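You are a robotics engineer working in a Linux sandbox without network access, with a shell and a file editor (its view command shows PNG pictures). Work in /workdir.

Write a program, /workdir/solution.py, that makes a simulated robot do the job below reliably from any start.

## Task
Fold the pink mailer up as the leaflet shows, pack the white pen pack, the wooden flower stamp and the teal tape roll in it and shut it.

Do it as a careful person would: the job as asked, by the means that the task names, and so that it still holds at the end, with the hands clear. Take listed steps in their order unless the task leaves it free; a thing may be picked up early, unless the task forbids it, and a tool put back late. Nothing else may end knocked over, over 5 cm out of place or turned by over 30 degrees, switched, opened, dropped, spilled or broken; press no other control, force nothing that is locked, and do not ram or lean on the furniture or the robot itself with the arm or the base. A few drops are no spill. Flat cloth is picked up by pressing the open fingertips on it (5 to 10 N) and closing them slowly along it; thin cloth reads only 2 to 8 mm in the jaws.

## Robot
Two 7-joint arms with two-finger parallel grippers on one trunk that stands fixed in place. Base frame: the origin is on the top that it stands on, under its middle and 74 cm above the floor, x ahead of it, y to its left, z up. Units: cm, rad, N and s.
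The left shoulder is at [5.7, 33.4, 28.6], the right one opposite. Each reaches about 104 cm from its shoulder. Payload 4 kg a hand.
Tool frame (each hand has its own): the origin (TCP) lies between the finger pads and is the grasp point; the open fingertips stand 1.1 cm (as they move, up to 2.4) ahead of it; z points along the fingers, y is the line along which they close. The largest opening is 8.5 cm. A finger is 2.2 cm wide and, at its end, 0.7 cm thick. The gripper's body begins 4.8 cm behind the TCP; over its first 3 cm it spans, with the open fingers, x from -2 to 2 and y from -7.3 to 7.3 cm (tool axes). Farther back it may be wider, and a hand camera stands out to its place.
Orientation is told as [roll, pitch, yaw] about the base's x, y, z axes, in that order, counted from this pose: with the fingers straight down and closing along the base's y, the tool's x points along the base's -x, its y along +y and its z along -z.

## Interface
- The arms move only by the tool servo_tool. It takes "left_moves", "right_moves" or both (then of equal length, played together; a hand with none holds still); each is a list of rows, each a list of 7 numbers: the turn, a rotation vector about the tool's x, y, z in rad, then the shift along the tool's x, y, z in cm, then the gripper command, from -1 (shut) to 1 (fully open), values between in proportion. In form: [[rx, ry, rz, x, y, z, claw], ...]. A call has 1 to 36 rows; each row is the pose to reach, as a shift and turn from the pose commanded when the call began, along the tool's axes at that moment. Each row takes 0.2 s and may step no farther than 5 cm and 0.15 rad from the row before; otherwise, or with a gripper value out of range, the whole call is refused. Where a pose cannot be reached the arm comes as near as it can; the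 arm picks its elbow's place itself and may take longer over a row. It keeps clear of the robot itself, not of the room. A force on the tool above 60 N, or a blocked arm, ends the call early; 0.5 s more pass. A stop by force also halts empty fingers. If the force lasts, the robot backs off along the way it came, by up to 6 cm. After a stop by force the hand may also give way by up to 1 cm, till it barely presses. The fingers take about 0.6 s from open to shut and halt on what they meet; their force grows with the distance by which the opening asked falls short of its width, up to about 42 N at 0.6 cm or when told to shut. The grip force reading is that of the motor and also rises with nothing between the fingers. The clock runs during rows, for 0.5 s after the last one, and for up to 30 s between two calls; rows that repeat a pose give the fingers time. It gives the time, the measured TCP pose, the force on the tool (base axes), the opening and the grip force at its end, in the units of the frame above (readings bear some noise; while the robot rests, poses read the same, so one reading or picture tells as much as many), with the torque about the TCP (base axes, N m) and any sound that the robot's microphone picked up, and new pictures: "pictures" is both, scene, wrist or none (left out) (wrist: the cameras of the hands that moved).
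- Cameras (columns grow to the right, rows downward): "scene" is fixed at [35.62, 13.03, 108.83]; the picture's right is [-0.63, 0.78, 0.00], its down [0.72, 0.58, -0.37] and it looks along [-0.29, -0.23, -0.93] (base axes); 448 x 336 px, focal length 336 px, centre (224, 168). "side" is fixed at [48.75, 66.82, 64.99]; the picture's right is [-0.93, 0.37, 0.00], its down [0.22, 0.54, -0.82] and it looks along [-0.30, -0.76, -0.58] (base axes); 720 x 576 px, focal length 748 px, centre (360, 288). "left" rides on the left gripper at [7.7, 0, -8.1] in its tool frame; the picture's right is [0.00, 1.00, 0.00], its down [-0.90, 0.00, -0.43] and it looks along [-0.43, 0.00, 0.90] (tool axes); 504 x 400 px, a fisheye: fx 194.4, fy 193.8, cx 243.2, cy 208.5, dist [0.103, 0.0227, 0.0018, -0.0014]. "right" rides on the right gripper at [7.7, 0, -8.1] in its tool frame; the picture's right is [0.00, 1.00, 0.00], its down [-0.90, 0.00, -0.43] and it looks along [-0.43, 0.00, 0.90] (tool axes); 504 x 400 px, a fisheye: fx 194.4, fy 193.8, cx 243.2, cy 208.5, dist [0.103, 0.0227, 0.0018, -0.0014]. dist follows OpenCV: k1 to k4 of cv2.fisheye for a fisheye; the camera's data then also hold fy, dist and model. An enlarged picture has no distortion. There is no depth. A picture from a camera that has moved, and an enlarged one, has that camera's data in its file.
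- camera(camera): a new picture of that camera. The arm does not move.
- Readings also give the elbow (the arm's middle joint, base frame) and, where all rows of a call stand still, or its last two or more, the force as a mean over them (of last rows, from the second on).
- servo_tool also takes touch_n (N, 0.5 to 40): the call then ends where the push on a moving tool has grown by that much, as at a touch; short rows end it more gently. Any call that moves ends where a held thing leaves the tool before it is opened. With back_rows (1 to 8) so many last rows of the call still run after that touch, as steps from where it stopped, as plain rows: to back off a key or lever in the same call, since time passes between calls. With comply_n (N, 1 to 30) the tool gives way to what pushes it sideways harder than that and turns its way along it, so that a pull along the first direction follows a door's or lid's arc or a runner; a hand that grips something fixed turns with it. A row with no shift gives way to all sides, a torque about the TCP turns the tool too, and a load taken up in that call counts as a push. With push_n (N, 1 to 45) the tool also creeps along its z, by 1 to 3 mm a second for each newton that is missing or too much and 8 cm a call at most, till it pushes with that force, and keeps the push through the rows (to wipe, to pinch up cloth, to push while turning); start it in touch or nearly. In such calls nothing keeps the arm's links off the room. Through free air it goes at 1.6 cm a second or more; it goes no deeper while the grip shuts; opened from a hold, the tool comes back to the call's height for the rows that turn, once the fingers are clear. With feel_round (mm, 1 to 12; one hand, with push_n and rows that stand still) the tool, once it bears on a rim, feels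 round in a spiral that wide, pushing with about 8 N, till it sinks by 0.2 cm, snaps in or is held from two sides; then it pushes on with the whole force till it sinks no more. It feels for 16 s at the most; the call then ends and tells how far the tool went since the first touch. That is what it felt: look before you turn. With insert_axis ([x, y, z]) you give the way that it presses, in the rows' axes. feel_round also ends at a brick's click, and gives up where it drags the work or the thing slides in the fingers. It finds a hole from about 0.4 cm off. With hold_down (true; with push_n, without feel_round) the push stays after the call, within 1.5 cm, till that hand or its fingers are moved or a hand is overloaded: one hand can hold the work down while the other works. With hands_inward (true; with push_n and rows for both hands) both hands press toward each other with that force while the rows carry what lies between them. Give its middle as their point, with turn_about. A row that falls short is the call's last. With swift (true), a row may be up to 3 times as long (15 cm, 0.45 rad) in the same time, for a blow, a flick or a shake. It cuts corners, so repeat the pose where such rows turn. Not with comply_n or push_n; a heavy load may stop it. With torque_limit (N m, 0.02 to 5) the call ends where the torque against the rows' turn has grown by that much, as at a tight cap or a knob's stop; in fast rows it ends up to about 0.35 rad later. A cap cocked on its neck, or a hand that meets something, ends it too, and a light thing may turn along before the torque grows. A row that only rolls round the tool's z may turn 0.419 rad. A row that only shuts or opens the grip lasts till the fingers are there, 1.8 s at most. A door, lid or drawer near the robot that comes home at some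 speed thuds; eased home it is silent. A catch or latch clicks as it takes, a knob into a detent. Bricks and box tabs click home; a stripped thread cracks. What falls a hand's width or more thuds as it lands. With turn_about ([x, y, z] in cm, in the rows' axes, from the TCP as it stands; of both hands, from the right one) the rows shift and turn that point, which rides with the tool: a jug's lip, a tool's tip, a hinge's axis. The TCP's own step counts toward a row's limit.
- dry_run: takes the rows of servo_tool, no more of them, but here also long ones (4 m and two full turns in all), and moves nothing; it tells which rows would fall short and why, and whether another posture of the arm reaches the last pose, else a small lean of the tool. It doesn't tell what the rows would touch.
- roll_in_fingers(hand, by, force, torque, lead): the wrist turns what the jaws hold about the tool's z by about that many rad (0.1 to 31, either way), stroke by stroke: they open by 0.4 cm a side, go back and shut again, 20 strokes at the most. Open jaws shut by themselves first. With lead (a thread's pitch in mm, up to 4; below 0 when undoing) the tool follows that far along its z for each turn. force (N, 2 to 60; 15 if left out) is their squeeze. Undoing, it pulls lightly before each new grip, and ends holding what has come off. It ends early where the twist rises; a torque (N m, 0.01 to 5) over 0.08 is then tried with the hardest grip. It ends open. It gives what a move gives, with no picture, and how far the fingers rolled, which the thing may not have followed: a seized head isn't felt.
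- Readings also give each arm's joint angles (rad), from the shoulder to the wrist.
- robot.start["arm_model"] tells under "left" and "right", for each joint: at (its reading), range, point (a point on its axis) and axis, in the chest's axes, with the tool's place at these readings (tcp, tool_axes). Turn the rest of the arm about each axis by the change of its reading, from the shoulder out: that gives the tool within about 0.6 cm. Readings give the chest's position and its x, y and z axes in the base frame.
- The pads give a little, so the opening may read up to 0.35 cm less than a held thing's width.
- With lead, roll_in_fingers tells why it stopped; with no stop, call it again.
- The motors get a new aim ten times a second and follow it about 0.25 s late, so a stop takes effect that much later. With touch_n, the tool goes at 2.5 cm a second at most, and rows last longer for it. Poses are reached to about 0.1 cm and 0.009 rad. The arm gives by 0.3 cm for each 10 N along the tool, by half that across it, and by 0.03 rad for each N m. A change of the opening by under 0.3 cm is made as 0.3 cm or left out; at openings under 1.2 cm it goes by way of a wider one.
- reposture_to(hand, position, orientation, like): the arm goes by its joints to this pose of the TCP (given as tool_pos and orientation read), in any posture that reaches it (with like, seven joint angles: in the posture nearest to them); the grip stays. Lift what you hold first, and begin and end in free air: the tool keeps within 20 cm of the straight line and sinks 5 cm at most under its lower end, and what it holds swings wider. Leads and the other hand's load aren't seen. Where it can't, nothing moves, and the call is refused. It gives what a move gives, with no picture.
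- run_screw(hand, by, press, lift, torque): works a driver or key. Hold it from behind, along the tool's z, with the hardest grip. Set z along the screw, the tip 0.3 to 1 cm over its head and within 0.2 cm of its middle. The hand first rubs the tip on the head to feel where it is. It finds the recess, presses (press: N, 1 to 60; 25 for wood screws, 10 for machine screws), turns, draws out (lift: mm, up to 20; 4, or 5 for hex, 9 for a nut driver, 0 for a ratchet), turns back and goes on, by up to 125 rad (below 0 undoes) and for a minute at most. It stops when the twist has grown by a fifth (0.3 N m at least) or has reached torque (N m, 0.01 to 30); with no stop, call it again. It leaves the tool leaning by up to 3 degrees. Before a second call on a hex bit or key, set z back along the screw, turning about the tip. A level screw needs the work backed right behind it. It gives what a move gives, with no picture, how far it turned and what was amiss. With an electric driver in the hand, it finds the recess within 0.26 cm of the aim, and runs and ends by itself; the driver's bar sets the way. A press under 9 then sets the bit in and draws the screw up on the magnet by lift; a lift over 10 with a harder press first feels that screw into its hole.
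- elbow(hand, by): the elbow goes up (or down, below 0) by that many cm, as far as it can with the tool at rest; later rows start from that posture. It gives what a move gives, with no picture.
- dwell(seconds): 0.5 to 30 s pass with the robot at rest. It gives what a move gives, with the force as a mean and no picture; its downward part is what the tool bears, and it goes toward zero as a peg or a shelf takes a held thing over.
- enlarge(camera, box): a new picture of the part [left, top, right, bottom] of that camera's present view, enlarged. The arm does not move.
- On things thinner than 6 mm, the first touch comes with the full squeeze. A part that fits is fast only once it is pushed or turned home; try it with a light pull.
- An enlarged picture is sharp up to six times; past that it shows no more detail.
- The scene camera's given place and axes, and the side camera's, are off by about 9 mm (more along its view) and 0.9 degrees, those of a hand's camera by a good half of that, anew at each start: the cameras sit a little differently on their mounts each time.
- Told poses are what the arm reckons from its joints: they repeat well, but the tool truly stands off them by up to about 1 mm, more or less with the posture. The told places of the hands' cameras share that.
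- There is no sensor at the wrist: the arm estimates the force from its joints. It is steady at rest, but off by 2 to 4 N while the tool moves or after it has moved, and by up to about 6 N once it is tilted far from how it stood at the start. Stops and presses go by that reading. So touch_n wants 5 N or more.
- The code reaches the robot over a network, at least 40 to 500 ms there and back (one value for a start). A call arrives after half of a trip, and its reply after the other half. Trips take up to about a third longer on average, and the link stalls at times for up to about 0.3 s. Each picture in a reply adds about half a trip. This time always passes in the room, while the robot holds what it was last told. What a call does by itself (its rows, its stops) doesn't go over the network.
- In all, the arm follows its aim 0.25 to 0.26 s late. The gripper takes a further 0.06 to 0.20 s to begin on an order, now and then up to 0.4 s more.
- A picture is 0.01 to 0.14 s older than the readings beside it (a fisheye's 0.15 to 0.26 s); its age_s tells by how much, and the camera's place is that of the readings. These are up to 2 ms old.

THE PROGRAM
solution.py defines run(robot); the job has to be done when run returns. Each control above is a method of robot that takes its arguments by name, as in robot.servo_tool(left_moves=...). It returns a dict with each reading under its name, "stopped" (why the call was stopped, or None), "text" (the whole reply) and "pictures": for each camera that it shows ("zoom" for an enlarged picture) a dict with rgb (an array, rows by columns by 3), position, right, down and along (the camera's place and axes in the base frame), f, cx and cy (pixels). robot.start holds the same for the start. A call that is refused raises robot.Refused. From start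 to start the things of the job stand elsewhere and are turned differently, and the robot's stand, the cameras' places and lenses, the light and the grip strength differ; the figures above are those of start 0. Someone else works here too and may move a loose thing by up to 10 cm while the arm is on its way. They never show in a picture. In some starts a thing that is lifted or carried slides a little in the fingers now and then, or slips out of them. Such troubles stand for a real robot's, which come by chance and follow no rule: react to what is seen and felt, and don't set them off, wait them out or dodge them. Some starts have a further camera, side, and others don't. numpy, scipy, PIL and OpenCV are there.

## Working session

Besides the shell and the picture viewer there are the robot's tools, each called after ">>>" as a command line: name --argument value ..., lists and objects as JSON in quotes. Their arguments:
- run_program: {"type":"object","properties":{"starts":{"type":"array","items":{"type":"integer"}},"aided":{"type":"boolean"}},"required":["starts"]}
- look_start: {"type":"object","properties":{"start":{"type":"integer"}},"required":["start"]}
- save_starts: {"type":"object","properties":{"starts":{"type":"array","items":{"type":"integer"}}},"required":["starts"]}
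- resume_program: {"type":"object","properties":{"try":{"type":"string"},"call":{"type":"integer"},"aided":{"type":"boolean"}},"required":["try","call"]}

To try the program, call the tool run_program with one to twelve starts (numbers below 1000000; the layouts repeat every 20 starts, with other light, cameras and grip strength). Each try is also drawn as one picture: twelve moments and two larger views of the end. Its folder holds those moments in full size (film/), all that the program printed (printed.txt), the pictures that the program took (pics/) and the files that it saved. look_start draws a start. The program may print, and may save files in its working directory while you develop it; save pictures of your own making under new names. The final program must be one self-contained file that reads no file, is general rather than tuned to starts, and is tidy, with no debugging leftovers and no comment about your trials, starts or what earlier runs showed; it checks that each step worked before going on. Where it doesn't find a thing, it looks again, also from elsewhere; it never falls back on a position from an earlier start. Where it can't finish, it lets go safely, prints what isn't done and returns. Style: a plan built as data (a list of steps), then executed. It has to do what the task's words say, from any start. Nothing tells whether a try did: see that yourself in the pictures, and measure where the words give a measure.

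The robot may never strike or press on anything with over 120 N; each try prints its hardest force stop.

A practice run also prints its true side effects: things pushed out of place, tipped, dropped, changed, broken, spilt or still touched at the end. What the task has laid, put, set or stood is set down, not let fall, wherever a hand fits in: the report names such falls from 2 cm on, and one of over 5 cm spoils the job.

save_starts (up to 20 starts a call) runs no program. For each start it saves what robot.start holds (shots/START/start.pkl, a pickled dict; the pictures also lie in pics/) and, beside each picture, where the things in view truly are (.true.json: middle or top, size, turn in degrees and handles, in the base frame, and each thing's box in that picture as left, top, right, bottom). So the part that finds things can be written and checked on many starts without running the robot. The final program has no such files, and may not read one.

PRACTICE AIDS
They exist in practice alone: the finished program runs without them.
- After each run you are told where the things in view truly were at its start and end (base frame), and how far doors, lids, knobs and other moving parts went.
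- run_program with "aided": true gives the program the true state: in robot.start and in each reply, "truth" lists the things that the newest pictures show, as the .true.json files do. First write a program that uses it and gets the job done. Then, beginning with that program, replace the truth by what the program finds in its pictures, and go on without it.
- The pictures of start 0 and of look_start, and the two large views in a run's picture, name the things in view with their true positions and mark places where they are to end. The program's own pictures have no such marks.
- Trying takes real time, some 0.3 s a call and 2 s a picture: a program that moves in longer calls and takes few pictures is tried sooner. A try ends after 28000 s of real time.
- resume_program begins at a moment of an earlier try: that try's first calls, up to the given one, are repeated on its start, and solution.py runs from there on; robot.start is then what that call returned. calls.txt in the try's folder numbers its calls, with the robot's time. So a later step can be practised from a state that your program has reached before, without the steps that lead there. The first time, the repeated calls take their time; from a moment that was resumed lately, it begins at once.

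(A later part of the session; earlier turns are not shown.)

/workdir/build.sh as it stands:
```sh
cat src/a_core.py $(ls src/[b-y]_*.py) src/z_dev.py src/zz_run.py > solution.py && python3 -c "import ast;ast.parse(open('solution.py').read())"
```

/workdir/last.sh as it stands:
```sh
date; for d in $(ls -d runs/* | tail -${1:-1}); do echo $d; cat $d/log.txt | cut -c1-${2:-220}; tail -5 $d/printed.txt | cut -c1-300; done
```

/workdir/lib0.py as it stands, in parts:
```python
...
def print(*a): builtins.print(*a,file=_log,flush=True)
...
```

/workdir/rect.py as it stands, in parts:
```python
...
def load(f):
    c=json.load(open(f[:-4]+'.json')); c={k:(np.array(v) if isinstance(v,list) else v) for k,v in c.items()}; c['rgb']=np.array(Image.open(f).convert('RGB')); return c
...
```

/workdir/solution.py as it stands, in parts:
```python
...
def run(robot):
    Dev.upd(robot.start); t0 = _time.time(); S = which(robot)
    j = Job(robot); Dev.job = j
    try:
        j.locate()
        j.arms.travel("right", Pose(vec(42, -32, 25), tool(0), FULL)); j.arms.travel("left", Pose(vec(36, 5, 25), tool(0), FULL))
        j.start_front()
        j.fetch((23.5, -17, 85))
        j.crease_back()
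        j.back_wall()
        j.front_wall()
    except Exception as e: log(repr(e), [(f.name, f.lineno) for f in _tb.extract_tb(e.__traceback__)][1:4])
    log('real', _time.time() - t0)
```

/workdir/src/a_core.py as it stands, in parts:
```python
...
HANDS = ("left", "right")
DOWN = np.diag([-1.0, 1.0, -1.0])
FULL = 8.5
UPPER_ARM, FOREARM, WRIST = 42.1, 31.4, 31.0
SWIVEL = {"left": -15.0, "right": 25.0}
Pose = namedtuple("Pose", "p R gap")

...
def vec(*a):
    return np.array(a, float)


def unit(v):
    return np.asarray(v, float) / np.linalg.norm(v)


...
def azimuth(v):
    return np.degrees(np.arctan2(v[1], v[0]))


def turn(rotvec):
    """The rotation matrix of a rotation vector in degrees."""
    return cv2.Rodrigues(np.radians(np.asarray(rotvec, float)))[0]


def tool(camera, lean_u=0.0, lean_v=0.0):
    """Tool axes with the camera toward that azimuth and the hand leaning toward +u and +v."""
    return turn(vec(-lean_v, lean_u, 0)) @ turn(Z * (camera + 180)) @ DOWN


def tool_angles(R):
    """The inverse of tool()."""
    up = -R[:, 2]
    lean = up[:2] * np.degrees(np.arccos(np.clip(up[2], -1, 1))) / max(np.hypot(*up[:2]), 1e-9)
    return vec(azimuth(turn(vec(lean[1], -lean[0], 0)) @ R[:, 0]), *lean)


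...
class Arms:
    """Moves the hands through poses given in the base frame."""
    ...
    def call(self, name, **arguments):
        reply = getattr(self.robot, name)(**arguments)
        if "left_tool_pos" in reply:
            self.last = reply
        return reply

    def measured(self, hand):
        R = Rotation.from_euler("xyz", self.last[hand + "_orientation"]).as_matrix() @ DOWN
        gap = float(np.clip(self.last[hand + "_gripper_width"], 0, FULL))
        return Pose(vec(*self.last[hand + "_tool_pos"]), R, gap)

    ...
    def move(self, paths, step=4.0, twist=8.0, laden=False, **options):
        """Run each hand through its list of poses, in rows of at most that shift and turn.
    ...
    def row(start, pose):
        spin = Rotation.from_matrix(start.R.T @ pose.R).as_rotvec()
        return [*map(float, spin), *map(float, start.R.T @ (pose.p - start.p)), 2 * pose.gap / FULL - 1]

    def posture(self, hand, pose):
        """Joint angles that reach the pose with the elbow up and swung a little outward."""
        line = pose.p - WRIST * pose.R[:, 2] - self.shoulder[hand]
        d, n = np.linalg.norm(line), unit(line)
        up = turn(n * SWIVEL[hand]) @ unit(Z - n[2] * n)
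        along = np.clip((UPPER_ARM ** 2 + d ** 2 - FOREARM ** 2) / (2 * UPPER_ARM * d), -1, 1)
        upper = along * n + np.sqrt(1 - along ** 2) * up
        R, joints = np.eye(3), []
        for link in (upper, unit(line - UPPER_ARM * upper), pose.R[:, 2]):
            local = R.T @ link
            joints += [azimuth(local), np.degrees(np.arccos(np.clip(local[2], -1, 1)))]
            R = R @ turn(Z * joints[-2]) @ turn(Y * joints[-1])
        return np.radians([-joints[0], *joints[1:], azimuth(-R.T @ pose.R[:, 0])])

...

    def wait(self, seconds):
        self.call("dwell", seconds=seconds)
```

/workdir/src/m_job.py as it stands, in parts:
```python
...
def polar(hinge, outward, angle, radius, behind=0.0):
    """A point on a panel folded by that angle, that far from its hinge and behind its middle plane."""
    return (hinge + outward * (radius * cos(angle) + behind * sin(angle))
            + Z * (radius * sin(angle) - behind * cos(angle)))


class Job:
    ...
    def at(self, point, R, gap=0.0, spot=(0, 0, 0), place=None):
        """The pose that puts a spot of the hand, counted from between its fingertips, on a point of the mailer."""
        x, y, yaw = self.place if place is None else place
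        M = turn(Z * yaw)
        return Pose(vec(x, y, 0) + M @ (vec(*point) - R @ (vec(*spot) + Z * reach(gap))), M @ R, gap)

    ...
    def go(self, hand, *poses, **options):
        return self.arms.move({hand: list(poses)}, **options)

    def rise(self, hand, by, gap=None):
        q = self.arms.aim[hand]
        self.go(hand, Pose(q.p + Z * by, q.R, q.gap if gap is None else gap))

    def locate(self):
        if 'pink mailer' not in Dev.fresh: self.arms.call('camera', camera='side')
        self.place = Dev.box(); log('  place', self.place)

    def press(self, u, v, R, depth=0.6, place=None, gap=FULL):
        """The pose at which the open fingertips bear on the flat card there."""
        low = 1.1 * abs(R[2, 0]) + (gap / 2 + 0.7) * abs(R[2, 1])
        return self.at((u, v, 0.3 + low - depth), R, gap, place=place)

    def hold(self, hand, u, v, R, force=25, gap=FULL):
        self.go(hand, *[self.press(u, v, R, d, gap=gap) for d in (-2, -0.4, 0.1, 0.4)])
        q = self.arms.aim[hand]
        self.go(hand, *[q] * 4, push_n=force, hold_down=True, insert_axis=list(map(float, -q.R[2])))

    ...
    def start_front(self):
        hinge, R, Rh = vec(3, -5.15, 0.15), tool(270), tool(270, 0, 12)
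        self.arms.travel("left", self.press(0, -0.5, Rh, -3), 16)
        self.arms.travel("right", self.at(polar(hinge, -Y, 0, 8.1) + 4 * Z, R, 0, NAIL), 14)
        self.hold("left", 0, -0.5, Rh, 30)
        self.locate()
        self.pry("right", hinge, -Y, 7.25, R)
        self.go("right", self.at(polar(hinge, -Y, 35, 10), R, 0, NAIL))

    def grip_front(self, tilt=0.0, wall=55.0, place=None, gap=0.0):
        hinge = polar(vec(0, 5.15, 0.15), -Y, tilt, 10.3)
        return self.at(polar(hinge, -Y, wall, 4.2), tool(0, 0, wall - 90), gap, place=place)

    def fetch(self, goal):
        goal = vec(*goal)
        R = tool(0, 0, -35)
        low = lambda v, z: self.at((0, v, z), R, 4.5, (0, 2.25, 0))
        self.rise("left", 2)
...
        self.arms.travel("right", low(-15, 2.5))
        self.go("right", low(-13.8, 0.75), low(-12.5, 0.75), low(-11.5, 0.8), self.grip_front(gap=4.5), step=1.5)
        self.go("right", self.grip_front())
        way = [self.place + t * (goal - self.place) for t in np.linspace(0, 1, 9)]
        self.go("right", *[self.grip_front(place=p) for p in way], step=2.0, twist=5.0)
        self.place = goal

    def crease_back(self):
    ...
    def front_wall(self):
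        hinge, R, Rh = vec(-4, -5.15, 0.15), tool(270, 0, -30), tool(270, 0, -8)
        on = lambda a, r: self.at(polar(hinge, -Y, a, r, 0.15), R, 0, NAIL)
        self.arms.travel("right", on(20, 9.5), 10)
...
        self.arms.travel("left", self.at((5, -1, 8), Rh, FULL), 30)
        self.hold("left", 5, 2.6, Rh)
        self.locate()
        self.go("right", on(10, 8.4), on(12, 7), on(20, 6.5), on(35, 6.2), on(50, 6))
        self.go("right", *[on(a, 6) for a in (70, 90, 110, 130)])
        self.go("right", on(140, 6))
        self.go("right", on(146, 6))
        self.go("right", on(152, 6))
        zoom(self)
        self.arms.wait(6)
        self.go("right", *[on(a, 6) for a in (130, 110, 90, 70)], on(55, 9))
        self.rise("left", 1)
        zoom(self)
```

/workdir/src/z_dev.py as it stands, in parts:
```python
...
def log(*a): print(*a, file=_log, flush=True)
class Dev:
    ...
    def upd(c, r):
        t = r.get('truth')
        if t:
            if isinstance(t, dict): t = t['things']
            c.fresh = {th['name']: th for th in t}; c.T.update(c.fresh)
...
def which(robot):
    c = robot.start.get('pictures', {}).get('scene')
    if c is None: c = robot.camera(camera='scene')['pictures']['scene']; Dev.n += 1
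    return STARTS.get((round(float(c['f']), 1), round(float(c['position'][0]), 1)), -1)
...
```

>>> run_program --starts '[7,0]' --aided true

```text
start 7: the program ran to its end; ended at 31 s after 11 calls; force stops 0; side effects: none; picture: runs/016_start7/film.png
truly, at the start (base frame, cm): pink mailer middle [22.4, -19.7, 0.2], turned 72.0 degrees; white pen pack middle [9.0, 14.7, 1.8], turned 95.0 degrees; pink mailer inside top [22.0, -19.5, 0.3], turned 72.0 degrees; wooden flower stamp middle [21.9, 14.0, 1.8], turned -175.0 degrees; teal tape roll middle [29.3, 18.2, 1.7], turned 95.0 degrees; pink mailer right inner wall middle [28.6, 0.2, 0.2], turned to 0.0 degrees (shut 90.0, open 0.0); pink mailer right wall top middle [27.5, -3.5, 0.2], turned to 0.0 degrees (shut 90.0, open 0.0); pink mailer front wall middle [30.7, -22.3, 0.2], turned to -0.0 degrees (shut 90.0, open 0.0); pink mailer right front ear middle [34.0, -11.5, 0.2], turned to -0.0 degrees (shut 90.0, open 0.0); pink mailer right outer wall middle [26.3, -7.3, 0.2], turned to -0.0 degrees (shut 90.0, open 0.0); pink mailer left front ear middle [27.2, -33.0, 0.2], turned to -0.0 degrees (shut 90.0, open 0.0); order board middle [17.0, 15.5, 0.5], turned 95.0 degrees; pink mailer right back ear middle [17.5, -6.3, 0.2], turned to 0.0 degrees (shut 90.0, open 0.0); pink mailer left outer wall middle [18.4, -32.1, 0.2], turned to -0.0 degrees (shut 90.0, open 0.0); pink mailer left wall top middle [17.2, -35.9, 0.2], turned to 0.0 degrees (shut 90.0, open 0.0)
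truly, at the end (base frame, cm): pink mailer middle [22.4, -19.7, 0.2], turned 72.0 degrees; white pen pack middle [9.0, 14.7, 1.8], turned 95.0 degrees; pink mailer inside top [22.0, -19.5, 0.3], turned 72.0 degrees; wooden flower stamp middle [21.9, 14.0, 1.8], turned -175.0 degrees; teal tape roll middle [29.3, 18.2, 1.7], turned 95.0 degrees; pink mailer front wall middle [30.7, -22.3, 0.2], turned to -0.0 degrees (shut 90.0, open 0.0); pink mailer back wall middle [13.9, -17.0, 0.2], turned to -0.0 degrees (shut 90.0, open 0.0); pink mailer left outer wall middle [18.4, -32.1, 0.2], turned to -0.0 degrees (shut 90.0, open 0.0); pink mailer right outer wall middle [26.3, -7.3, 0.2], turned to -0.0 degrees (shut 90.0, open 0.0); pink mailer left front ear middle [27.2, -33.0, 0.2], turned to -0.0 degrees (shut 90.0, open 0.0); pink mailer right front ear middle [34.0, -11.5, 0.2], turned to -0.0 degrees (shut 90.0, open 0.0); pink mailer left back ear middle [10.7, -27.8, 0.2], turned to 0.0 degrees (shut 90.0, open 0.0); pink mailer right back ear middle [17.5, -6.3, 0.2], turned to 0.0 degrees (shut 90.0, open 0.0); pink mailer left wall top middle [17.2, -35.9, 0.2], turned to 0.0 degrees (shut 90.0, open 0.0); pink mailer right wall top middle [27.5, -3.5, 0.2], turned to 0.0 degrees (shut 90.0, open 0.0); pink mailer lid middle [5.7, -14.4, 0.2], turned to -0.0 degrees (shut 90.0, open 0.0)
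truly, parts that move: pink mailer right inner wall turns from 90 (shut) to 0 (open) degrees: 0 at the start, 0 to 0 on the way, 0 at the end; pink mailer right wall top turns from 90 (shut) to 0 (open) degrees: 0 at the start, 0 to 0 on the way, 0 at the end; pink mailer front wall turns from 90 (shut) to 0 (open) degrees: -0 at the start, -0 to -0 on the way, -0 at the end; pink mailer right front ear turns from 90 (shut) to 0 (open) degrees: -0 at the start, -0 to -0 on the way, -0 at the end; pink mailer right outer wall turns from 90 (shut) to 0 (open) degrees: -0 at the start, -0 to -0 on the way, -0 at the end; pink mailer left front ear turns from 90 (shut) to 0 (open) degrees: -0 at the start, -0 to -0 on the way, -0 at the end; pink mailer right back ear turns from 90 (shut) to 0 (open) degrees: 0 at the start, 0 to 0 on the way, 0 at the end; pink mailer left outer wall turns from 90 (shut) to 0 (open) degrees: -0 at the start, -0 to -0 on the way, -0 at the end

start 0: the program ran to its end; ended at 50 s after 24 calls; force stops 0; side effects: none; picture: runs/016_start0/film.png
truly, at the start (base frame, cm): pink mailer middle [10.1, -16.1, 0.2], turned 94.0 degrees; white pen pack middle [5.1, 19.5, 1.8], turned 92.0 degrees; pink mailer inside top [9.7, -16.2, 0.3], turned 94.0 degrees; wooden flower stamp middle [18.0, 17.9, 1.8], turned -178.0 degrees; teal tape roll middle [25.5, 21.7, 1.7], turned 92.0 degrees; pink mailer front wall middle [18.8, -15.5, 0.2], turned to -0.0 degrees (shut 90.0, open 0.0); pink mailer right front ear middle [17.9, -4.3, 0.2], turned to -0.0 degrees (shut 90.0, open 0.0); pink mailer left front ear middle [19.5, -26.8, 0.2], turned to -0.0 degrees (shut 90.0, open 0.0)
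truly, at the end (base frame, cm): pink mailer middle [9.6, -16.3, 0.2], turned 95.0 degrees; white pen pack middle [5.1, 19.5, 1.8], turned 92.0 degrees; pink mailer inside top [9.2, -16.3, 0.3], turned 95.0 degrees; wooden flower stamp middle [18.0, 17.9, 1.8], turned -178.0 degrees; teal tape roll middle [25.5, 21.7, 1.7], turned 92.0 degrees; pink mailer front wall middle [18.2, -15.5, 1.2], turned to 17.2 degrees (shut 90.0, open 0.0); pink mailer right front ear middle [17.1, -4.3, 1.2], turned to 0.3 degrees (shut 90.0, open 0.0); pink mailer back wall middle [0.9, -17.1, 0.2], turned to 0.0 degrees (shut 90.0, open 0.0); pink mailer left front ear middle [19.1, -26.7, 1.2], turned to 0.2 degrees (shut 90.0, open 0.0); pink mailer right outer wall middle [8.4, -3.3, 0.2], turned to 0.0 degrees (shut 90.0, open 0.0); pink mailer left outer wall middle [10.8, -29.2, 0.2], turned to 0.3 degrees (shut 90.0, open 0.0); pink mailer right back ear middle [0.0, -5.9, 0.2], turned to 0.2 degrees (shut 90.0, open 0.0); pink mailer left back ear middle [2.1, -28.3, 0.2], turned to 0.2 degrees (shut 90.0, open 0.0); pink mailer right wall top middle [8.1, 0.6, 0.2], turned to -0.1 degrees (shut 90.0, open 0.0); pink mailer left wall top middle [11.2, -33.2, 0.2], turned to -0.1 degrees (shut 90.0, open 0.0); pink mailer lid middle [-7.7, -17.9, 0.2], turned to -0.0 degrees (shut 90.0, open 0.0)
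truly, parts that move: pink mailer front wall turns from 90 (shut) to 0 (open) degrees: -0 at the start, -0 to 44.7 on the way, 17.2 at the end; pink mailer right front ear turns from 90 (shut) to 0 (open) degrees: -0 at the start, -0 to 0.3 on the way, 0.3 at the end; pink mailer left front ear turns from 90 (shut) to 0 (open) degrees: -0 at the start, -0 to 0.3 on the way, 0.2 at the end; pink mailer left wall top turns from 90 (shut) to 0 (open) degrees: 0 at the start, -0.1 to 0 on the way, -0.1 at the end; pink mailer left inner wall turns from 90 (shut) to 0 (open) degrees: 0 at the start, 0 to 0 on the way, 0 at the end; pink mailer left outer wall turns from 90 (shut) to 0 (open) degrees: -0 at the start, -0 to 0.6 on the way, 0.3 at the end; pink mailer right inner wall turns from 90 (shut) to 0 (open) degrees: 0 at the start, 0 to 0 on the way, 0 at the end; pink mailer right wall top turns from 90 (shut) to 0 (open) degrees: 0 at the start, -0.1 to 0 on the way, -0.1 at the end
```

```bash
cd /workdir && sh last.sh 2 170
```

```text
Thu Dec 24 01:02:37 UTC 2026
runs/016_start0
  place [ 10.1 -16.1  94. ]
#2 8s rep right 0.11 
#5 20s rep left 0.04 
#8 26s rep left 0.01 
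#11 31s rep right 1.71 
#13 34s L(0.0,-0.6,0.5|8.5) F(2,-2,9) d(0.0,0.0,0|0) 
#14 36s L(-0.0,-0.6,0.4|8.5) F(7,-3,31) d(0.0,0.0,0|0) 
  place [ 10.1 -16.1  94. ]
#15 38s R(3.0,-14.0,0.0|0.0) F(-2,-3,4) d(-0.1,0.0,0|0) 
#16 39s R(3.0,-13.5,0.0|0.0) F(-4,-10,3) d(-0.1,0.0,0|0) 
#17 40s R(3.0,-13.3,0.0|0.0) F(-3,-13,1) d(-0.1,0.2,1|0) 
#18 41s R(3.1,-13.1,0.0|0.0) F(-2,-13,3) d(-0.2,0.4,1|0) 
#19 42s R(3.1,-13.0,0.0|0.0) F(-1,-15,1) d(-0.2,0.5,1|0) 
#20 45s R(3.0,-10.9,5.2|0.0) F(-5,-13,9) d(-0.2,0.5,1|0) fw=45
#21 47s R(3.1,-14.4,5.9|0.0) F(-2,1,3) d(-0.2,0.5,1|0) fw=17
#22 48s L(0.0,-0.5,0.9|8.5) F(-1,-0,-0) d(-0.2,0.5,1|0)  >> stopped in row 1 (left hand): the held thing left the tool; the commanded pose is now the measured one
#23 49s L(-0.0,-0.6,2.5|8.5) F(-1,0,1) d(-0.2,0.5,1|0) 
#24 50s L(-0.0,-0.6,10.6|8.5) F(-1,-0,0) d(-0.2,0.5,1|0)  >> left hand out of reach, approached as far as the arm can: row 2 (row 2: the arm would meet the other arm; sho
Failed('out of reach') [('fetch', 253), ('g', 393), ('travel', 160)]
real 109.58016300201416
runs/016_start7
  place [ 22.4  -19.7   72.28]
#2 9s rep right 0.1 
#5 22s rep left 0.04 
#8 28s rep left 0.01 
Refused('it found no way there; nothing moved') [('start_front', 238), ('g', 393), ('travel', 161)]
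real 49.68533968925476
```

```bash
cd /workdir && cat >> src/z_dev.py <<'E'
def swivel(arms, h):
    q = arms.measured(h); n = unit(q.p - WRIST * q.R[:, 2] - arms.shoulder[h]); up = unit(Z - n[2] * n); e = vec(*arms.last[h + '_elbow']) - arms.shoulder[h]
    return round(np.degrees(np.arctan2(e @ np.cross(n, up), e @ up)))
E
cp src/zz_run.py src/run_main.txt
cat > src/zz_run.py <<'E'
def run(robot):
    Dev.upd(robot.start); t0 = _time.time(); S = which(robot)
    j = Job(robot); Dev.job = j; A = j.arms; Dev.verbose = False; Dev.strict = False
    def st(tag, h): log(tag, h, A.last['time_s'], swivel(A, h), A.last[h + '_joint angles'])
    try:
        j.locate(); h = 'right'; st('start', h); st('start', 'left')
        p = A.aim[h].p
        A.move({h: [Pose(p, tool(a), FULL) for a in (90, 0)]}, twist=23); st('roll', h)
        A.move({h: [Pose(p, tool(a), FULL) for a in (-90,)]}, twist=23, swift=True); st('roll swift', h)
        A.move({h: [Pose(p, tool(a), FULL) for a in (0,)]}); st('roll slow', h)
        A.move({h: [Pose(p, tool(0), FULL)] * 10}); st('still', h)
        for P, R in (((36, -20, 8), tool(0)), ((28, -15, 8), tool(0, 25, 0)), ((28, -15, 8), tool(90, 25, 0)), ((24, -42, 8), tool(-90, 15, 0)), ((24, -28, 10), tool(-90, 20, -30)), ((10, 17, 12), tool(0)), ((36, -20, 8), tool(0))):
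            A.move({h: [Pose((A.aim[h].p + P) / 2 + 4 * X, tool(*((tool_angles(A.aim[h].R) + tool_angles(R)) / 2)), FULL), Pose(vec(*P), R, FULL)]}, step=8, twist=22, swift=True); st(P, h)
        for by in (-3, 10, -3):
            r = A.call('elbow', hand=h, by=by); st(f'elbow {by}', h)
        h = 'left'; p = A.aim[h].p
        A.move({h: [Pose(p, tool(a), FULL) for a in (270, 0)]}, twist=23); st('roll', h)
        A.move({h: [Pose(vec(24, 2, 12), tool(0), FULL)]}); st('go', h)
        def dry(h, goal):
            a = A.aim[h]; rv = Rotation.from_matrix(a.R.T @ goal.R).as_rotvec(degrees=True)
            ps = [Pose(a.p, goal.R, goal.gap)] + [Pose(a.p + t * (goal.p - a.p), goal.R, goal.gap) for t in np.linspace(0, 1, 30)]
            r = robot.dry_run(**{h + '_moves': [A.row(a, q) for q in ps]}); m = re.search(r'rows? (\d+)', r['text'])
            log(goal.p, tool_angles(goal.R).round(), ps[int(m.group(1)) - 1].p if m else None, r['text'][:90])
        for g, R in (((36, -20, 8), tool(0)), ((36, -20, 8), tool(90)), ((30, -20, 8), tool(90)), ((26, -25, 8), tool(90)), ((22, -30, 8), tool(90)), ((22, -30, 25), tool(90)), ((22, -30, 40), tool(90)), ((6, -33, 8), tool(90)), ((0, 0, 8), tool(0)), ((-10, -12, 20), tool(-90))):
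            dry(h, Pose(vec(*g), R, FULL))
    except Exception as e: log(repr(e), [(f.name, f.lineno) for f in _tb.extract_tb(e.__traceback__)][1:4])
    log('real', _time.time() - t0)
E
sh build.sh
```

```text
(no output)
```

>>> run_program --starts '[0]' --aided true

```text
start 0: the program ran to its end; ended at 41 s after 26 calls; force stops 0; side effects: none; picture: runs/017_start0/film.png
truly, at the start (base frame, cm): pink mailer middle [10.1, -16.1, 0.2], turned 94.0 degrees; white pen pack middle [5.1, 19.5, 1.8], turned 92.0 degrees; pink mailer inside top [9.7, -16.2, 0.3], turned 94.0 degrees; wooden flower stamp middle [18.0, 17.9, 1.8], turned -178.0 degrees; teal tape roll middle [25.5, 21.7, 1.7], turned 92.0 degrees; pink mailer front wall middle [18.8, -15.5, 0.2], turned to -0.0 degrees (shut 90.0, open 0.0); pink mailer right front ear middle [17.9, -4.3, 0.2], turned to -0.0 degrees (shut 90.0, open 0.0); pink mailer left front ear middle [19.5, -26.8, 0.2], turned to -0.0 degrees (shut 90.0, open 0.0)
truly, at the end (base frame, cm): pink mailer middle [10.1, -16.1, 0.2], turned 94.0 degrees; white pen pack middle [5.1, 19.5, 1.8], turned 92.0 degrees; pink mailer inside top [9.7, -16.2, 0.3], turned 94.0 degrees; wooden flower stamp middle [18.0, 17.9, 1.8], turned -178.0 degrees; teal tape roll middle [25.5, 21.7, 1.7], turned 92.0 degrees; pink mailer right front ear middle [17.9, -4.3, 0.2], turned to -0.0 degrees (shut 90.0, open 0.0); pink mailer right wall top middle [8.8, 0.8, 0.2], turned to 0.0 degrees (shut 90.0, open 0.0); pink mailer left front ear middle [19.5, -26.8, 0.2], turned to -0.0 degrees (shut 90.0, open 0.0); pink mailer front wall middle [18.8, -15.5, 0.2], turned to -0.0 degrees (shut 90.0, open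 0.0); pink mailer right inner wall middle [8.6, 4.7, 0.2], turned to 0.0 degrees (shut 90.0, open 0.0); pink mailer right outer wall middle [9.1, -3.2, 0.2], turned to -0.0 degrees (shut 90.0, open 0.0); order board middle [13.1, 19.7, 0.5], turned 92.0 degrees; pink mailer right back ear middle [0.6, -5.5, 0.2], turned to 0.0 degrees (shut 90.0, open 0.0); pink mailer left outer wall middle [11.0, -29.1, 0.2], turned to -0.0 degrees (shut 90.0, open 0.0); pink mailer left wall top middle [11.3, -33.1, 0.2], turned to 0.0 degrees (shut 90.0, open 0.0); pink mailer left inner wall middle [11.6, -37.0, 0.2], turned to 0.0 degrees (shut 90.0, open 0.0)
truly, parts that move: pink mailer front wall turns from 90 (shut) to 0 (open) degrees: -0 at the start, -0 to -0 on the way, -0 at the end; pink mailer right front ear turns from 90 (shut) to 0 (open) degrees: -0 at the start, -0 to -0 on the way, -0 at the end; pink mailer left front ear turns from 90 (shut) to 0 (open) degrees: -0 at the start, -0 to -0 on the way, -0 at the end; pink mailer left outer wall turns from 90 (shut) to 0 (open) degrees: -0 at the start, -0 to -0 on the way, -0 at the end; pink mailer left wall top turns from 90 (shut) to 0 (open) degrees: 0 at the start, 0 to 0 on the way, 0 at the end; pink mailer left inner wall turns from 90 (shut) to 0 (open) degrees: 0 at the start, 0 to 0 on the way, 0 at the end; pink mailer right outer wall turns from 90 (shut) to 0 (open) degrees: -0 at the start, -0 to -0 on the way, -0 at the end; pink mailer right wall top turns from 90 (shut) to 0 (open) degrees: 0 at the start, 0 to 0 on the way, 0 at the end
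```

```bash
cd /workdir && sh last.sh 1 200
```

```text
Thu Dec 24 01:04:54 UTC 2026
runs/017_start0
  place [ 10.1 -16.1  94. ]
start right 0.0 18 [0.148, 0.442, -0.606, 1.454, 0.253, 1.325, 2.372]
start left 0.0 -52 [-0.599, 0.689, -1.468, 1.463, 0.684, 1.59, 2.32]
roll right 3.1 -54 [1.335, 0.726, 1.496, 1.499, -0.723, 1.571, 0.129]
roll swift right 5.2 -80 [1.316, 0.977, 1.843, 1.501, -0.977, 1.834, -1.222]
roll slow right 8.3 -52 [1.325, 0.7, 1.45, 1.497, -0.693, 1.55, 0.11]
still right 11.0 -52 [1.326, 0.7, 1.452, 1.497, -0.695, 1.55, 0.108]
(36, -20, 8) right 13.2 -44 [1.251, 0.771, 1.274, 2.236, -0.988, 0.923, 0.661]
(28, -15, 8) right 14.6 -40 [1.147, 0.826, 1.033, 2.046, -0.773, 1.269, 0.365]
(28, -15, 8) right 16.5 7 [0.342, 0.613, -0.182, 2.014, -0.131, 0.906, 1.161]
(24, -42, 8) right 19.3 -24 [0.332, 0.522, 0.906, 2.405, -0.44, 0.681, -0.646]
(24, -28, 10) right 21.6 -20 [0.14, 0.588, 0.665, 2.349, -0.691, 1.082, -0.454]
(10, 17, 12) right 24.8 -11 [1.703, 0.654, 0.346, 1.6, -0.257, 0.93, -1.272]
(36, -20, 8) right 26.9 -7 [0.618, 0.442, 0.293, 2.222, -0.272, 0.508, -0.117]
elbow -3 right 28.9 -25 [1.037, 0.557, 0.874, 2.234, -0.726, 0.66, 0.361]
elbow 10 right 30.9 -7 [0.649, 0.447, 0.326, 2.222, -0.29, 0.51, -0.105]
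elbow -3 right 32.9 -25 [1.045, 0.56, 0.885, 2.234, -0.735, 0.663, 0.372]
roll left 36.1 23 [0.846, 0.377, 0.972, 1.515, -0.314, 1.417, 0.14]
go left 38.9 19 [1.602, 0.468, 0.759, 2.089, -0.466, 0.761, -0.552]
[ 36. -20.   8.] [-0. -0. -0.] [ 32.28 -13.17   9.24] left hand would fall short: row 22, 23, 24, 25, 26, 27, 28, 29, 30, 31 (row 22: the arm wo
[ 36. -20.   8.] [90. -0. -0.] [ 32.28 -13.17   9.24] left hand would fall short: row 22, 23, 24, 25, 26, 27, 28, 29, 30, 31 (row 22: the arm wo
[ 30. -20.   8.] [90. -0. -0.] [ 28.34 -13.93   9.1 ] left hand would fall short: row 23, 24, 25, 26, 27, 28, 29, 30, 31 (row 23: the arm would 
[ 26. -25.   8.] [90. -0. -0.] [ 25.66 -20.34   8.69] left hand would fall short: row 26, 27, 28, 29, 30, 31 (row 26: the arm would meet the oth
[ 22. -30.   8.] [90. -0. -0.] [ 22.41 -23.38   8.83] left hand would fall short: row 25, 26, 27, 28, 29, 30, 31 (row 25: the arm would meet the
[ 22. -30.  25.] [90. -0. -0.] [23.38 -7.93 16.03] left hand would fall short: row 11, 12, 13, 14, 15, 16, 17, 18, 19, 20, 21, 22, 23, 24, 25
[ 22. -30.  40.] [90. -0. -0.] [23.45 -6.83 19.72] left hand would fall short: row 10, 11, 12, 13, 14, 15, 16, 17, 18, 19, 20, 21, 22, 23, 24
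[  6. -33.   8.] [90. -0. -0.] [ 14.07 -17.31   9.79] left hand would fall short: row 18, 19, 20, 21, 22, 23, 24, 25, 26, 27, 28, 29, 30, 31 (ro
[0. 0. 8.] [-0. -0. -0.] [4.97 0.41 8.83] left hand would fall short: row 25, 26, 27, 28, 29, 30, 31 (row 25: the arm would meet the
[-10. -12.  20.] [-90.  -0.  -0.] None every row is in reach
real 73.68133735656738
```

```bash
cd /workdir && python3 - <<'E'
s=open('src/a_core.py').read()
a=s.index("    def posture("); b=s.index("    def wait(")
s=s[:a]+'''    def swivel(self, hand):
        """How far the elbow is swung outward from its highest place."""
        pose = self.aim[hand]
        n = unit(pose.p - WRIST * pose.R[:, 2] - self.shoulder[hand])
        up, elbow = unit(Z - n[2] * n), vec(*self.last[hand + "_elbow"]) - self.shoulder[hand]
        return MIRROR[hand] * azimuth((elbow @ up, elbow @ np.cross(n, up)))

    def posture(self, hand, pose, swivel):
        """The joint angles that reach the pose with the elbow swung outward by that much."""
        line = pose.p - WRIST * pose.R[:, 2] - self.shoulder[hand]
        d, n = np.linalg.norm(line), unit(line)
        up = turn(n * MIRROR[hand] * swivel) @ unit(Z - n[2] * n)
        along = np.clip((UPPER_ARM ** 2 + d ** 2 - FOREARM ** 2) / (2 * UPPER_ARM * d), -1, 1)
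        upper = along * n + np.sqrt(1 - along ** 2) * up
        R, joints = np.eye(3), []
        for link in (upper, unit(line - UPPER_ARM * upper), pose.R[:, 2]):
            local = R.T @ link
            spin, bend = azimuth(local), np.degrees(np.arccos(np.clip(local[2], -1, 1)))
            joints += [MIRROR[hand] * spin, bend]
            R = R @ turn(Z * spin) @ turn(Y * bend)
        return vec(*joints, MIRROR[hand] * azimuth(-R.T @ pose.R[:, 0]))

    def travel(self, hand, goal, height=0.0):
        """Take a hand through free air: up to that height, across, and down to the goal.

        A turn of the wrist that would swing the elbow too far is made by the joints, at the hand's home.
        """
        start, end = (q._replace(p=vec(*q.p[:2], max(q.p[2], height))) for q in (self.aim[hand], goal))
        low, high = SWIVEL[hand]
        roll = self.posture(hand, end, 0)[6] - self.posture(hand, start, 0)[6]
        if abs(roll) > 120 or abs(roll) > 35 and not low < self.swivel(hand) + 0.42 * roll < high:
            self.go_home(hand, goal.R, height)
            start = self.aim[hand]._replace(p=vec(*HOME[hand][:2], max(HOME[hand][2], height)))
        return self.move({hand: [start, end, goal]}, **BRISK)

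    def go_home(self, hand, R=None, height=0.0):
        """Take a hand out of the way, and give it these tool axes there."""
        now = self.aim[hand]
        home = now._replace(p=vec(*HOME[hand][:2], max(HOME[hand][2], height)))
        self.move({hand: [now._replace(p=vec(*now.p[:2], max(now.p[2], height))), home]}, **BRISK)
        if R is not None:
            self.aim[hand] = home._replace(R=R)
            joints = self.posture(hand, self.aim[hand], np.mean(SWIVEL[hand]))
            self.call("reposture_to", hand=hand, position=home.p.tolist(), like=np.radians(joints).tolist(),
                      orientation=Rotation.from_matrix(R @ DOWN).as_euler("xyz").tolist())

'''+s[b:]
s=s.replace('SWIVEL = {"left": -15.0, "right": 25.0}\n','''MIRROR = {"left": -1, "right": 1}
SWIVEL = {"left": (-35, 55), "right": (0, 55)}
HOME = {"left": (32, 12, 22), "right": (44, -32, 20)}
BRISK = {"step": 8.0, "twist": 20.0, "swift": True}
''')
open('src/a_core.py','w').write(s)
s=open('src/run_main.txt').read()
s=s.replace('''        j.arms.travel("right", Pose(vec(42, -32, 25), tool(0), FULL)); j.arms.travel("left", Pose(vec(36, 5, 25), tool(0), FULL))\n''','''        j.arms.go_home("right", tool(0)); j.arms.go_home("left", tool(0))\n''')
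open('src/zz_run.py','w').write(s)
s=open('src/m_job.py').read()
s=s.replace('self.arms.travel("left", self.at((14, 6, 22), tool(180), FULL, place=goal), 22)','self.arms.go_home("left", turn(Z * goal[2]) @ tool(90), 12)')
s=s.replace('''        self.arms.travel("left", self.at((12, 2, 28), tool(90)))\n''','')
open('src/m_job.py','w').write(s)
E
sh build.sh; python3 - <<'E'
import pickle,types
exec(open('/workdir/src/a_core.py').read())
for n in (0,7):
    s=pickle.load(open(f'/workdir/shots/{n}/start.pkl','rb')); A=Arms(types.SimpleNamespace(start=s))
    for h in HANDS: print(A.swivel(h), (np.radians(A.posture(h,A.aim[h],A.swivel(h)))-s[h+'_joint angles']).round(2))
E
```

```text
52.279263484622646 [-0.02 -0.02  2.97  0.01 -1.36  0.01 -4.62]
17.926638408848522 [-0.01 -0.    1.25 -0.   -0.52  0.01 -4.72]
14.828920718619962 [-0.01  0.    1.12 -0.   -0.44  0.01 -4.85]
43.84447874777639 [-0.02 -0.01  2.75  0.01 -1.14  0.01 -4.85]
```

>>> run_program --starts '[7]' --aided true

```text
start 7: the program ran to its end; ended at 68 s after 23 calls; force stops 0; side effects: mailer front is still touched; picture: runs/018_start7/film.png
truly, at the start (base frame, cm): pink mailer middle [22.4, -19.7, 0.2], turned 72.0 degrees; white pen pack middle [9.0, 14.7, 1.8], turned 95.0 degrees; pink mailer inside top [22.0, -19.5, 0.3], turned 72.0 degrees; wooden flower stamp middle [21.9, 14.0, 1.8], turned -175.0 degrees; teal tape roll middle [29.3, 18.2, 1.7], turned 95.0 degrees; pink mailer right inner wall middle [28.6, 0.2, 0.2], turned to 0.0 degrees (shut 90.0, open 0.0); pink mailer right wall top middle [27.5, -3.5, 0.2], turned to 0.0 degrees (shut 90.0, open 0.0); pink mailer front wall middle [30.7, -22.3, 0.2], turned to -0.0 degrees (shut 90.0, open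 0.0); pink mailer right front ear middle [34.0, -11.5, 0.2], turned to -0.0 degrees (shut 90.0, open 0.0); pink mailer right outer wall middle [26.3, -7.3, 0.2], turned to -0.0 degrees (shut 90.0, open 0.0); pink mailer left front ear middle [27.2, -33.0, 0.2], turned to -0.0 degrees (shut 90.0, open 0.0); order board middle [17.0, 15.5, 0.5], turned 95.0 degrees; pink mailer right back ear middle [17.5, -6.3, 0.2], turned to 0.0 degrees (shut 90.0, open 0.0); pink mailer left outer wall middle [18.4, -32.1, 0.2], turned to -0.0 degrees (shut 90.0, open 0.0); pink mailer left wall top middle [17.2, -35.9, 0.2], turned to 0.0 degrees (shut 90.0, open 0.0)
truly, at the end (base frame, cm): pink mailer middle [19.9, -16.6, 0.4], turned 85.0 degrees; white pen pack middle [9.0, 14.7, 1.8], turned 95.0 degrees; pink mailer inside top [19.5, -16.6, 0.5], turned 85.0 degrees; wooden flower stamp middle [21.9, 14.0, 1.8], turned -175.0 degrees; teal tape roll middle [29.3, 18.2, 1.7], turned 95.0 degrees; pink mailer front wall middle [28.2, -17.4, 2.3], turned to 25.4 degrees (shut 90.0, open 0.0); pink mailer right front ear middle [29.2, -6.2, 2.2], turned to 0.0 degrees (shut 90.0, open 0.0); pink mailer left front ear middle [27.1, -28.6, 2.2], turned to 0.0 degrees (shut 90.0, open 0.0); pink mailer right outer wall middle [21.2, -3.7, 0.4], turned to -0.1 degrees (shut 90.0, open 0.0); pink mailer left outer wall middle [18.7, -29.5, 0.4], turned to 0.1 degrees (shut 90.0, open 0.0); pink mailer right inner wall middle [21.9, 4.2, 0.4], turned to -0.0 degrees (shut 90.0, open 0.0); pink mailer right wall top middle [21.6, 0.3, 0.4], turned to -0.0 degrees (shut 90.0, open 0.0); pink mailer left wall top middle [18.3, -33.5, 0.4], turned to 0.0 degrees (shut 90.0, open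 0.0); pink mailer back wall middle [11.2, -15.8, 0.2], turned to 1.7 degrees (shut 90.0, open 0.0); order board middle [17.0, 15.5, 0.5], turned 95.0 degrees; pink mailer right back ear middle [12.4, -4.5, 0.2], turned to 0.1 degrees (shut 90.0, open 0.0)
truly, parts that move: pink mailer right inner wall turns from 90 (shut) to 0 (open) degrees: 0 at the start, 0 to 0 on the way, -0 at the end; pink mailer right wall top turns from 90 (shut) to 0 (open) degrees: 0 at the start, 0 to 0 on the way, -0 at the end; pink mailer front wall turns from 90 (shut) to 0 (open) degrees: -0 at the start, -0 to 48.8 on the way, 25.4 at the end; pink mailer right front ear turns from 90 (shut) to 0 (open) degrees: -0 at the start, -0 to -0 on the way, 0 at the end; pink mailer right outer wall turns from 90 (shut) to 0 (open) degrees: -0 at the start, -0.1 to -0 on the way, -0.1 at the end; pink mailer left front ear turns from 90 (shut) to 0 (open) degrees: -0 at the start, -0 to -0 on the way, 0 at the end; pink mailer right back ear turns from 90 (shut) to 0 (open) degrees: 0 at the start, 0 to 0.1 on the way, 0.1 at the end; pink mailer left outer wall turns from 90 (shut) to 0 (open) degrees: -0 at the start, -0.1 to 0.1 on the way, 0.1 at the end
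```

```bash
cd /workdir && sh last.sh 1 170
```

```text
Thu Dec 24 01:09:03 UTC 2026
runs/018_start7
  place [ 22.4  -19.7   72.28]
#1 1s R(-5.1,-24.3,18.9|8.5) F(1,1,2) d(0.0,0.0,0|0) 
#2 9s rep right 0.88 
#3 11s L(33.1,0.5,20.9|8.5) F(0,-0,-0) d(0.0,0.0,0|0) 
#4 20s rep left 1.35 
#7 26s L(-0.0,-0.5,0.5|8.5) F(2,2,8) d(0.0,0.0,0|0) 
#8 28s L(-0.1,-0.6,0.4|8.5) F(7,6,30) d(0.0,0.0,0|0) 
  place [ 22.4  -19.7   72.28]
#9 30s R(3.0,-13.9,-0.0|0.0) F(1,-3,4) d(0.0,0.0,0|0) 
#10 32s R(3.0,-13.5,0.0|0.0) F(-4,-9,3) d(0.0,0.0,0|0) 
#11 33s R(3.0,-13.4,0.1|0.0) F(-2,-15,2) d(-0.0,0.1,0|0) 
#12 36s R(3.0,-11.0,5.5|0.0) F(-1,-11,8) d(-0.0,0.1,0|0) fw=49
#13 38s R(3.0,-14.4,5.8|0.0) F(-0,-0,2) d(-0.0,0.1,0|0) fw=20
#14 39s L(0.0,-0.5,0.8|8.5) F(-1,1,-1) d(-0.0,0.1,0|0) 
#15 42s L(33.1,0.3,19.3|8.5) F(-0,2,-0) d(-0.0,0.1,0|0) 
#16 51s rep left 1.67 
#18 58s rep right 1.82 
#20 62s R(-0.0,-7.5,3.6|4.5) F(2,5,1) d(0.0,1.9,0|2) 
#21 64s R(-0.0,-7.6,3.6|0.4) F(1,5,0) d(0.0,3.6,-0|2) bw=2 fw=25
#22 67s R(4.6,-7.6,3.6|0.4) F(1,4,3) d(2.2,3.3,13|2) 
#23 68s L(22.2,-0.6,18.2|8.5) F(-0,0,2) d(0.1,3.6,-0|2)  >> left hand out of reach, approached as far as the arm can: row 3 (row 3: the arm would meet the robot's body; s
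Failed('out of reach') [('crease_back', 286), ('g', 415), ('travel', 176)]
real 144.50925946235657
```

```bash
cd /workdir && python3 - <<'E'
s=open('src/a_core.py').read()
s=s.replace("joints += [MIRROR[hand] * spin, bend]","joints += [-MIRROR[hand] * spin, bend]").replace("return vec(*joints, MIRROR[hand] * azimuth(-R.T @ pose.R[:, 0]))","return vec(-joints[0], *joints[1:], -MIRROR[hand] * azimuth(-R.T @ pose.R[:, 0]))")
open('src/a_core.py','w').write(s)
s=open('src/m_job.py').read()
s=s.replace("self.press(0, -0.5, Rh, -3)","self.press(-1.5, 0, Rh, -3)").replace('self.hold("left", 0, -0.5, Rh, 30)','self.hold("left", -1.5, 0, Rh, 32)')
s=s.replace("polar(vec(0, 5.15, 0.15), -Y, tilt, 10.3)","polar(vec(3.5, 5.15, 0.15), -Y, tilt, 10.3)").replace("self.at((0, v, z), R, 4.5","self.at((3.5, v, z), R, 4.5")
t='''        self.rise("left", 2)
        self.arms.go_home("left", turn(Z * goal[2]) @ tool(90), 12)
'''
s=s.replace(t,'').replace('''        self.go("right", self.grip_front())
''','''        self.go("right", self.grip_front())
        self.rise("left", 1.5)
        self.go("left", self.at((2, 3.5, 8), tool(270, 0, 12), FULL), self.at((12, 3.5, 14), tool(270, 0, 12), FULL))
        self.arms.go_home("left", turn(Z * goal[2]) @ tool(90))
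''')
open('src/m_job.py','w').write(s)
E
sh build.sh
```

```text
(no output)
```

>>> run_program --starts '[7]' --aided true

```text
start 7: the program ran to its end; ended at 180 s after 72 calls; force stops 0; side effects: mailer is still touched; mailer left dust is still touched; mailer right side is still touched; picture: runs/019_start7/film.png
truly, at the start (base frame, cm): pink mailer middle [22.4, -19.7, 0.2], turned 72.0 degrees; white pen pack middle [9.0, 14.7, 1.8], turned 95.0 degrees; pink mailer inside top [22.0, -19.5, 0.3], turned 72.0 degrees; wooden flower stamp middle [21.9, 14.0, 1.8], turned -175.0 degrees; teal tape roll middle [29.3, 18.2, 1.7], turned 95.0 degrees; pink mailer right inner wall middle [28.6, 0.2, 0.2], turned to 0.0 degrees (shut 90.0, open 0.0); pink mailer right wall top middle [27.5, -3.5, 0.2], turned to 0.0 degrees (shut 90.0, open 0.0); pink mailer front wall middle [30.7, -22.3, 0.2], turned to -0.0 degrees (shut 90.0, open 0.0); pink mailer right front ear middle [34.0, -11.5, 0.2], turned to -0.0 degrees (shut 90.0, open 0.0); pink mailer right outer wall middle [26.3, -7.3, 0.2], turned to -0.0 degrees (shut 90.0, open 0.0); pink mailer left front ear middle [27.2, -33.0, 0.2], turned to -0.0 degrees (shut 90.0, open 0.0); order board middle [17.0, 15.5, 0.5], turned 95.0 degrees; pink mailer right back ear middle [17.5, -6.3, 0.2], turned to 0.0 degrees (shut 90.0, open 0.0); pink mailer left outer wall middle [18.4, -32.1, 0.2], turned to -0.0 degrees (shut 90.0, open 0.0); pink mailer left wall top middle [17.2, -35.9, 0.2], turned to 0.0 degrees (shut 90.0, open 0.0)
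truly, at the end (base frame, cm): pink mailer middle [22.9, -17.2, 0.2], turned 85.0 degrees; white pen pack middle [9.0, 14.7, 1.8], turned 95.0 degrees; pink mailer inside top [22.5, -17.2, 0.3], turned 85.0 degrees; wooden flower stamp middle [21.9, 14.0, 1.8], turned -175.0 degrees; teal tape roll middle [29.3, 18.2, 1.7], turned 95.0 degrees; pink mailer back wall middle [14.2, -16.4, 1.1], turned to 15.3 degrees (shut 90.0, open 0.0); pink mailer right outer wall middle [24.1, -4.3, 0.2], turned to 0.0 degrees (shut 90.0, open 0.0); pink mailer right back ear middle [15.5, -5.2, 1.1], turned to 0.2 degrees (shut 90.0, open 0.0); pink mailer front wall middle [28.0, -17.7, 3.8], turned to 89.8 degrees (shut 90.0, open 0.0); pink mailer right front ear middle [30.0, -6.8, 3.7], turned to -23.1 degrees (shut 90.0, open 0.0); pink mailer left front ear middle [27.9, -28.9, 3.7], turned to -23.0 degrees (shut 90.0, open 0.0); pink mailer right wall top middle [24.5, -0.3, 0.2], turned to 0.0 degrees (shut 90.0, open 0.0); pink mailer lid middle [5.9, -15.6, 3.3], turned to -1.6 degrees (shut 90.0, open 0.0); pink mailer right lid wing middle [7.0, -4.8, 3.2], turned to 0.1 degrees (shut 90.0, open 0.0); pink mailer right inner wall middle [24.9, 3.5, 0.2], turned to -0.0 degrees (shut 90.0, open 0.0); pink mailer left back ear middle [13.3, -27.7, 1.1], turned to 0.0 degrees (shut 90.0, open 0.0)
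truly, parts that move: pink mailer right inner wall turns from 90 (shut) to 0 (open) degrees: 0 at the start, 0 to 0 on the way, -0 at the end; pink mailer right wall top turns from 90 (shut) to 0 (open) degrees: 0 at the start, 0 to 0 on the way, 0 at the end; pink mailer front wall turns from 90 (shut) to 0 (open) degrees: -0 at the start, -7.2 to 151.5 on the way, 89.8 at the end; pink mailer right front ear turns from 90 (shut) to 0 (open) degrees: -0 at the start, -45.6 to -0 on the way, -23.1 at the end; pink mailer right outer wall turns from 90 (shut) to 0 (open) degrees: -0 at the start, -0 to 0.6 on the way, 0 at the end; pink mailer left front ear turns from 90 (shut) to 0 (open) degrees: -0 at the start, -45.4 to -0 on the way, -23 at the end; pink mailer right back ear turns from 90 (shut) to 0 (open) degrees: 0 at the start, 0 to 0.2 on the way, 0.2 at the end; pink mailer left outer wall turns from 90 (shut) to 0 (open) degrees: -0 at the start, -0 to 0.1 on the way, 0 at the end
```

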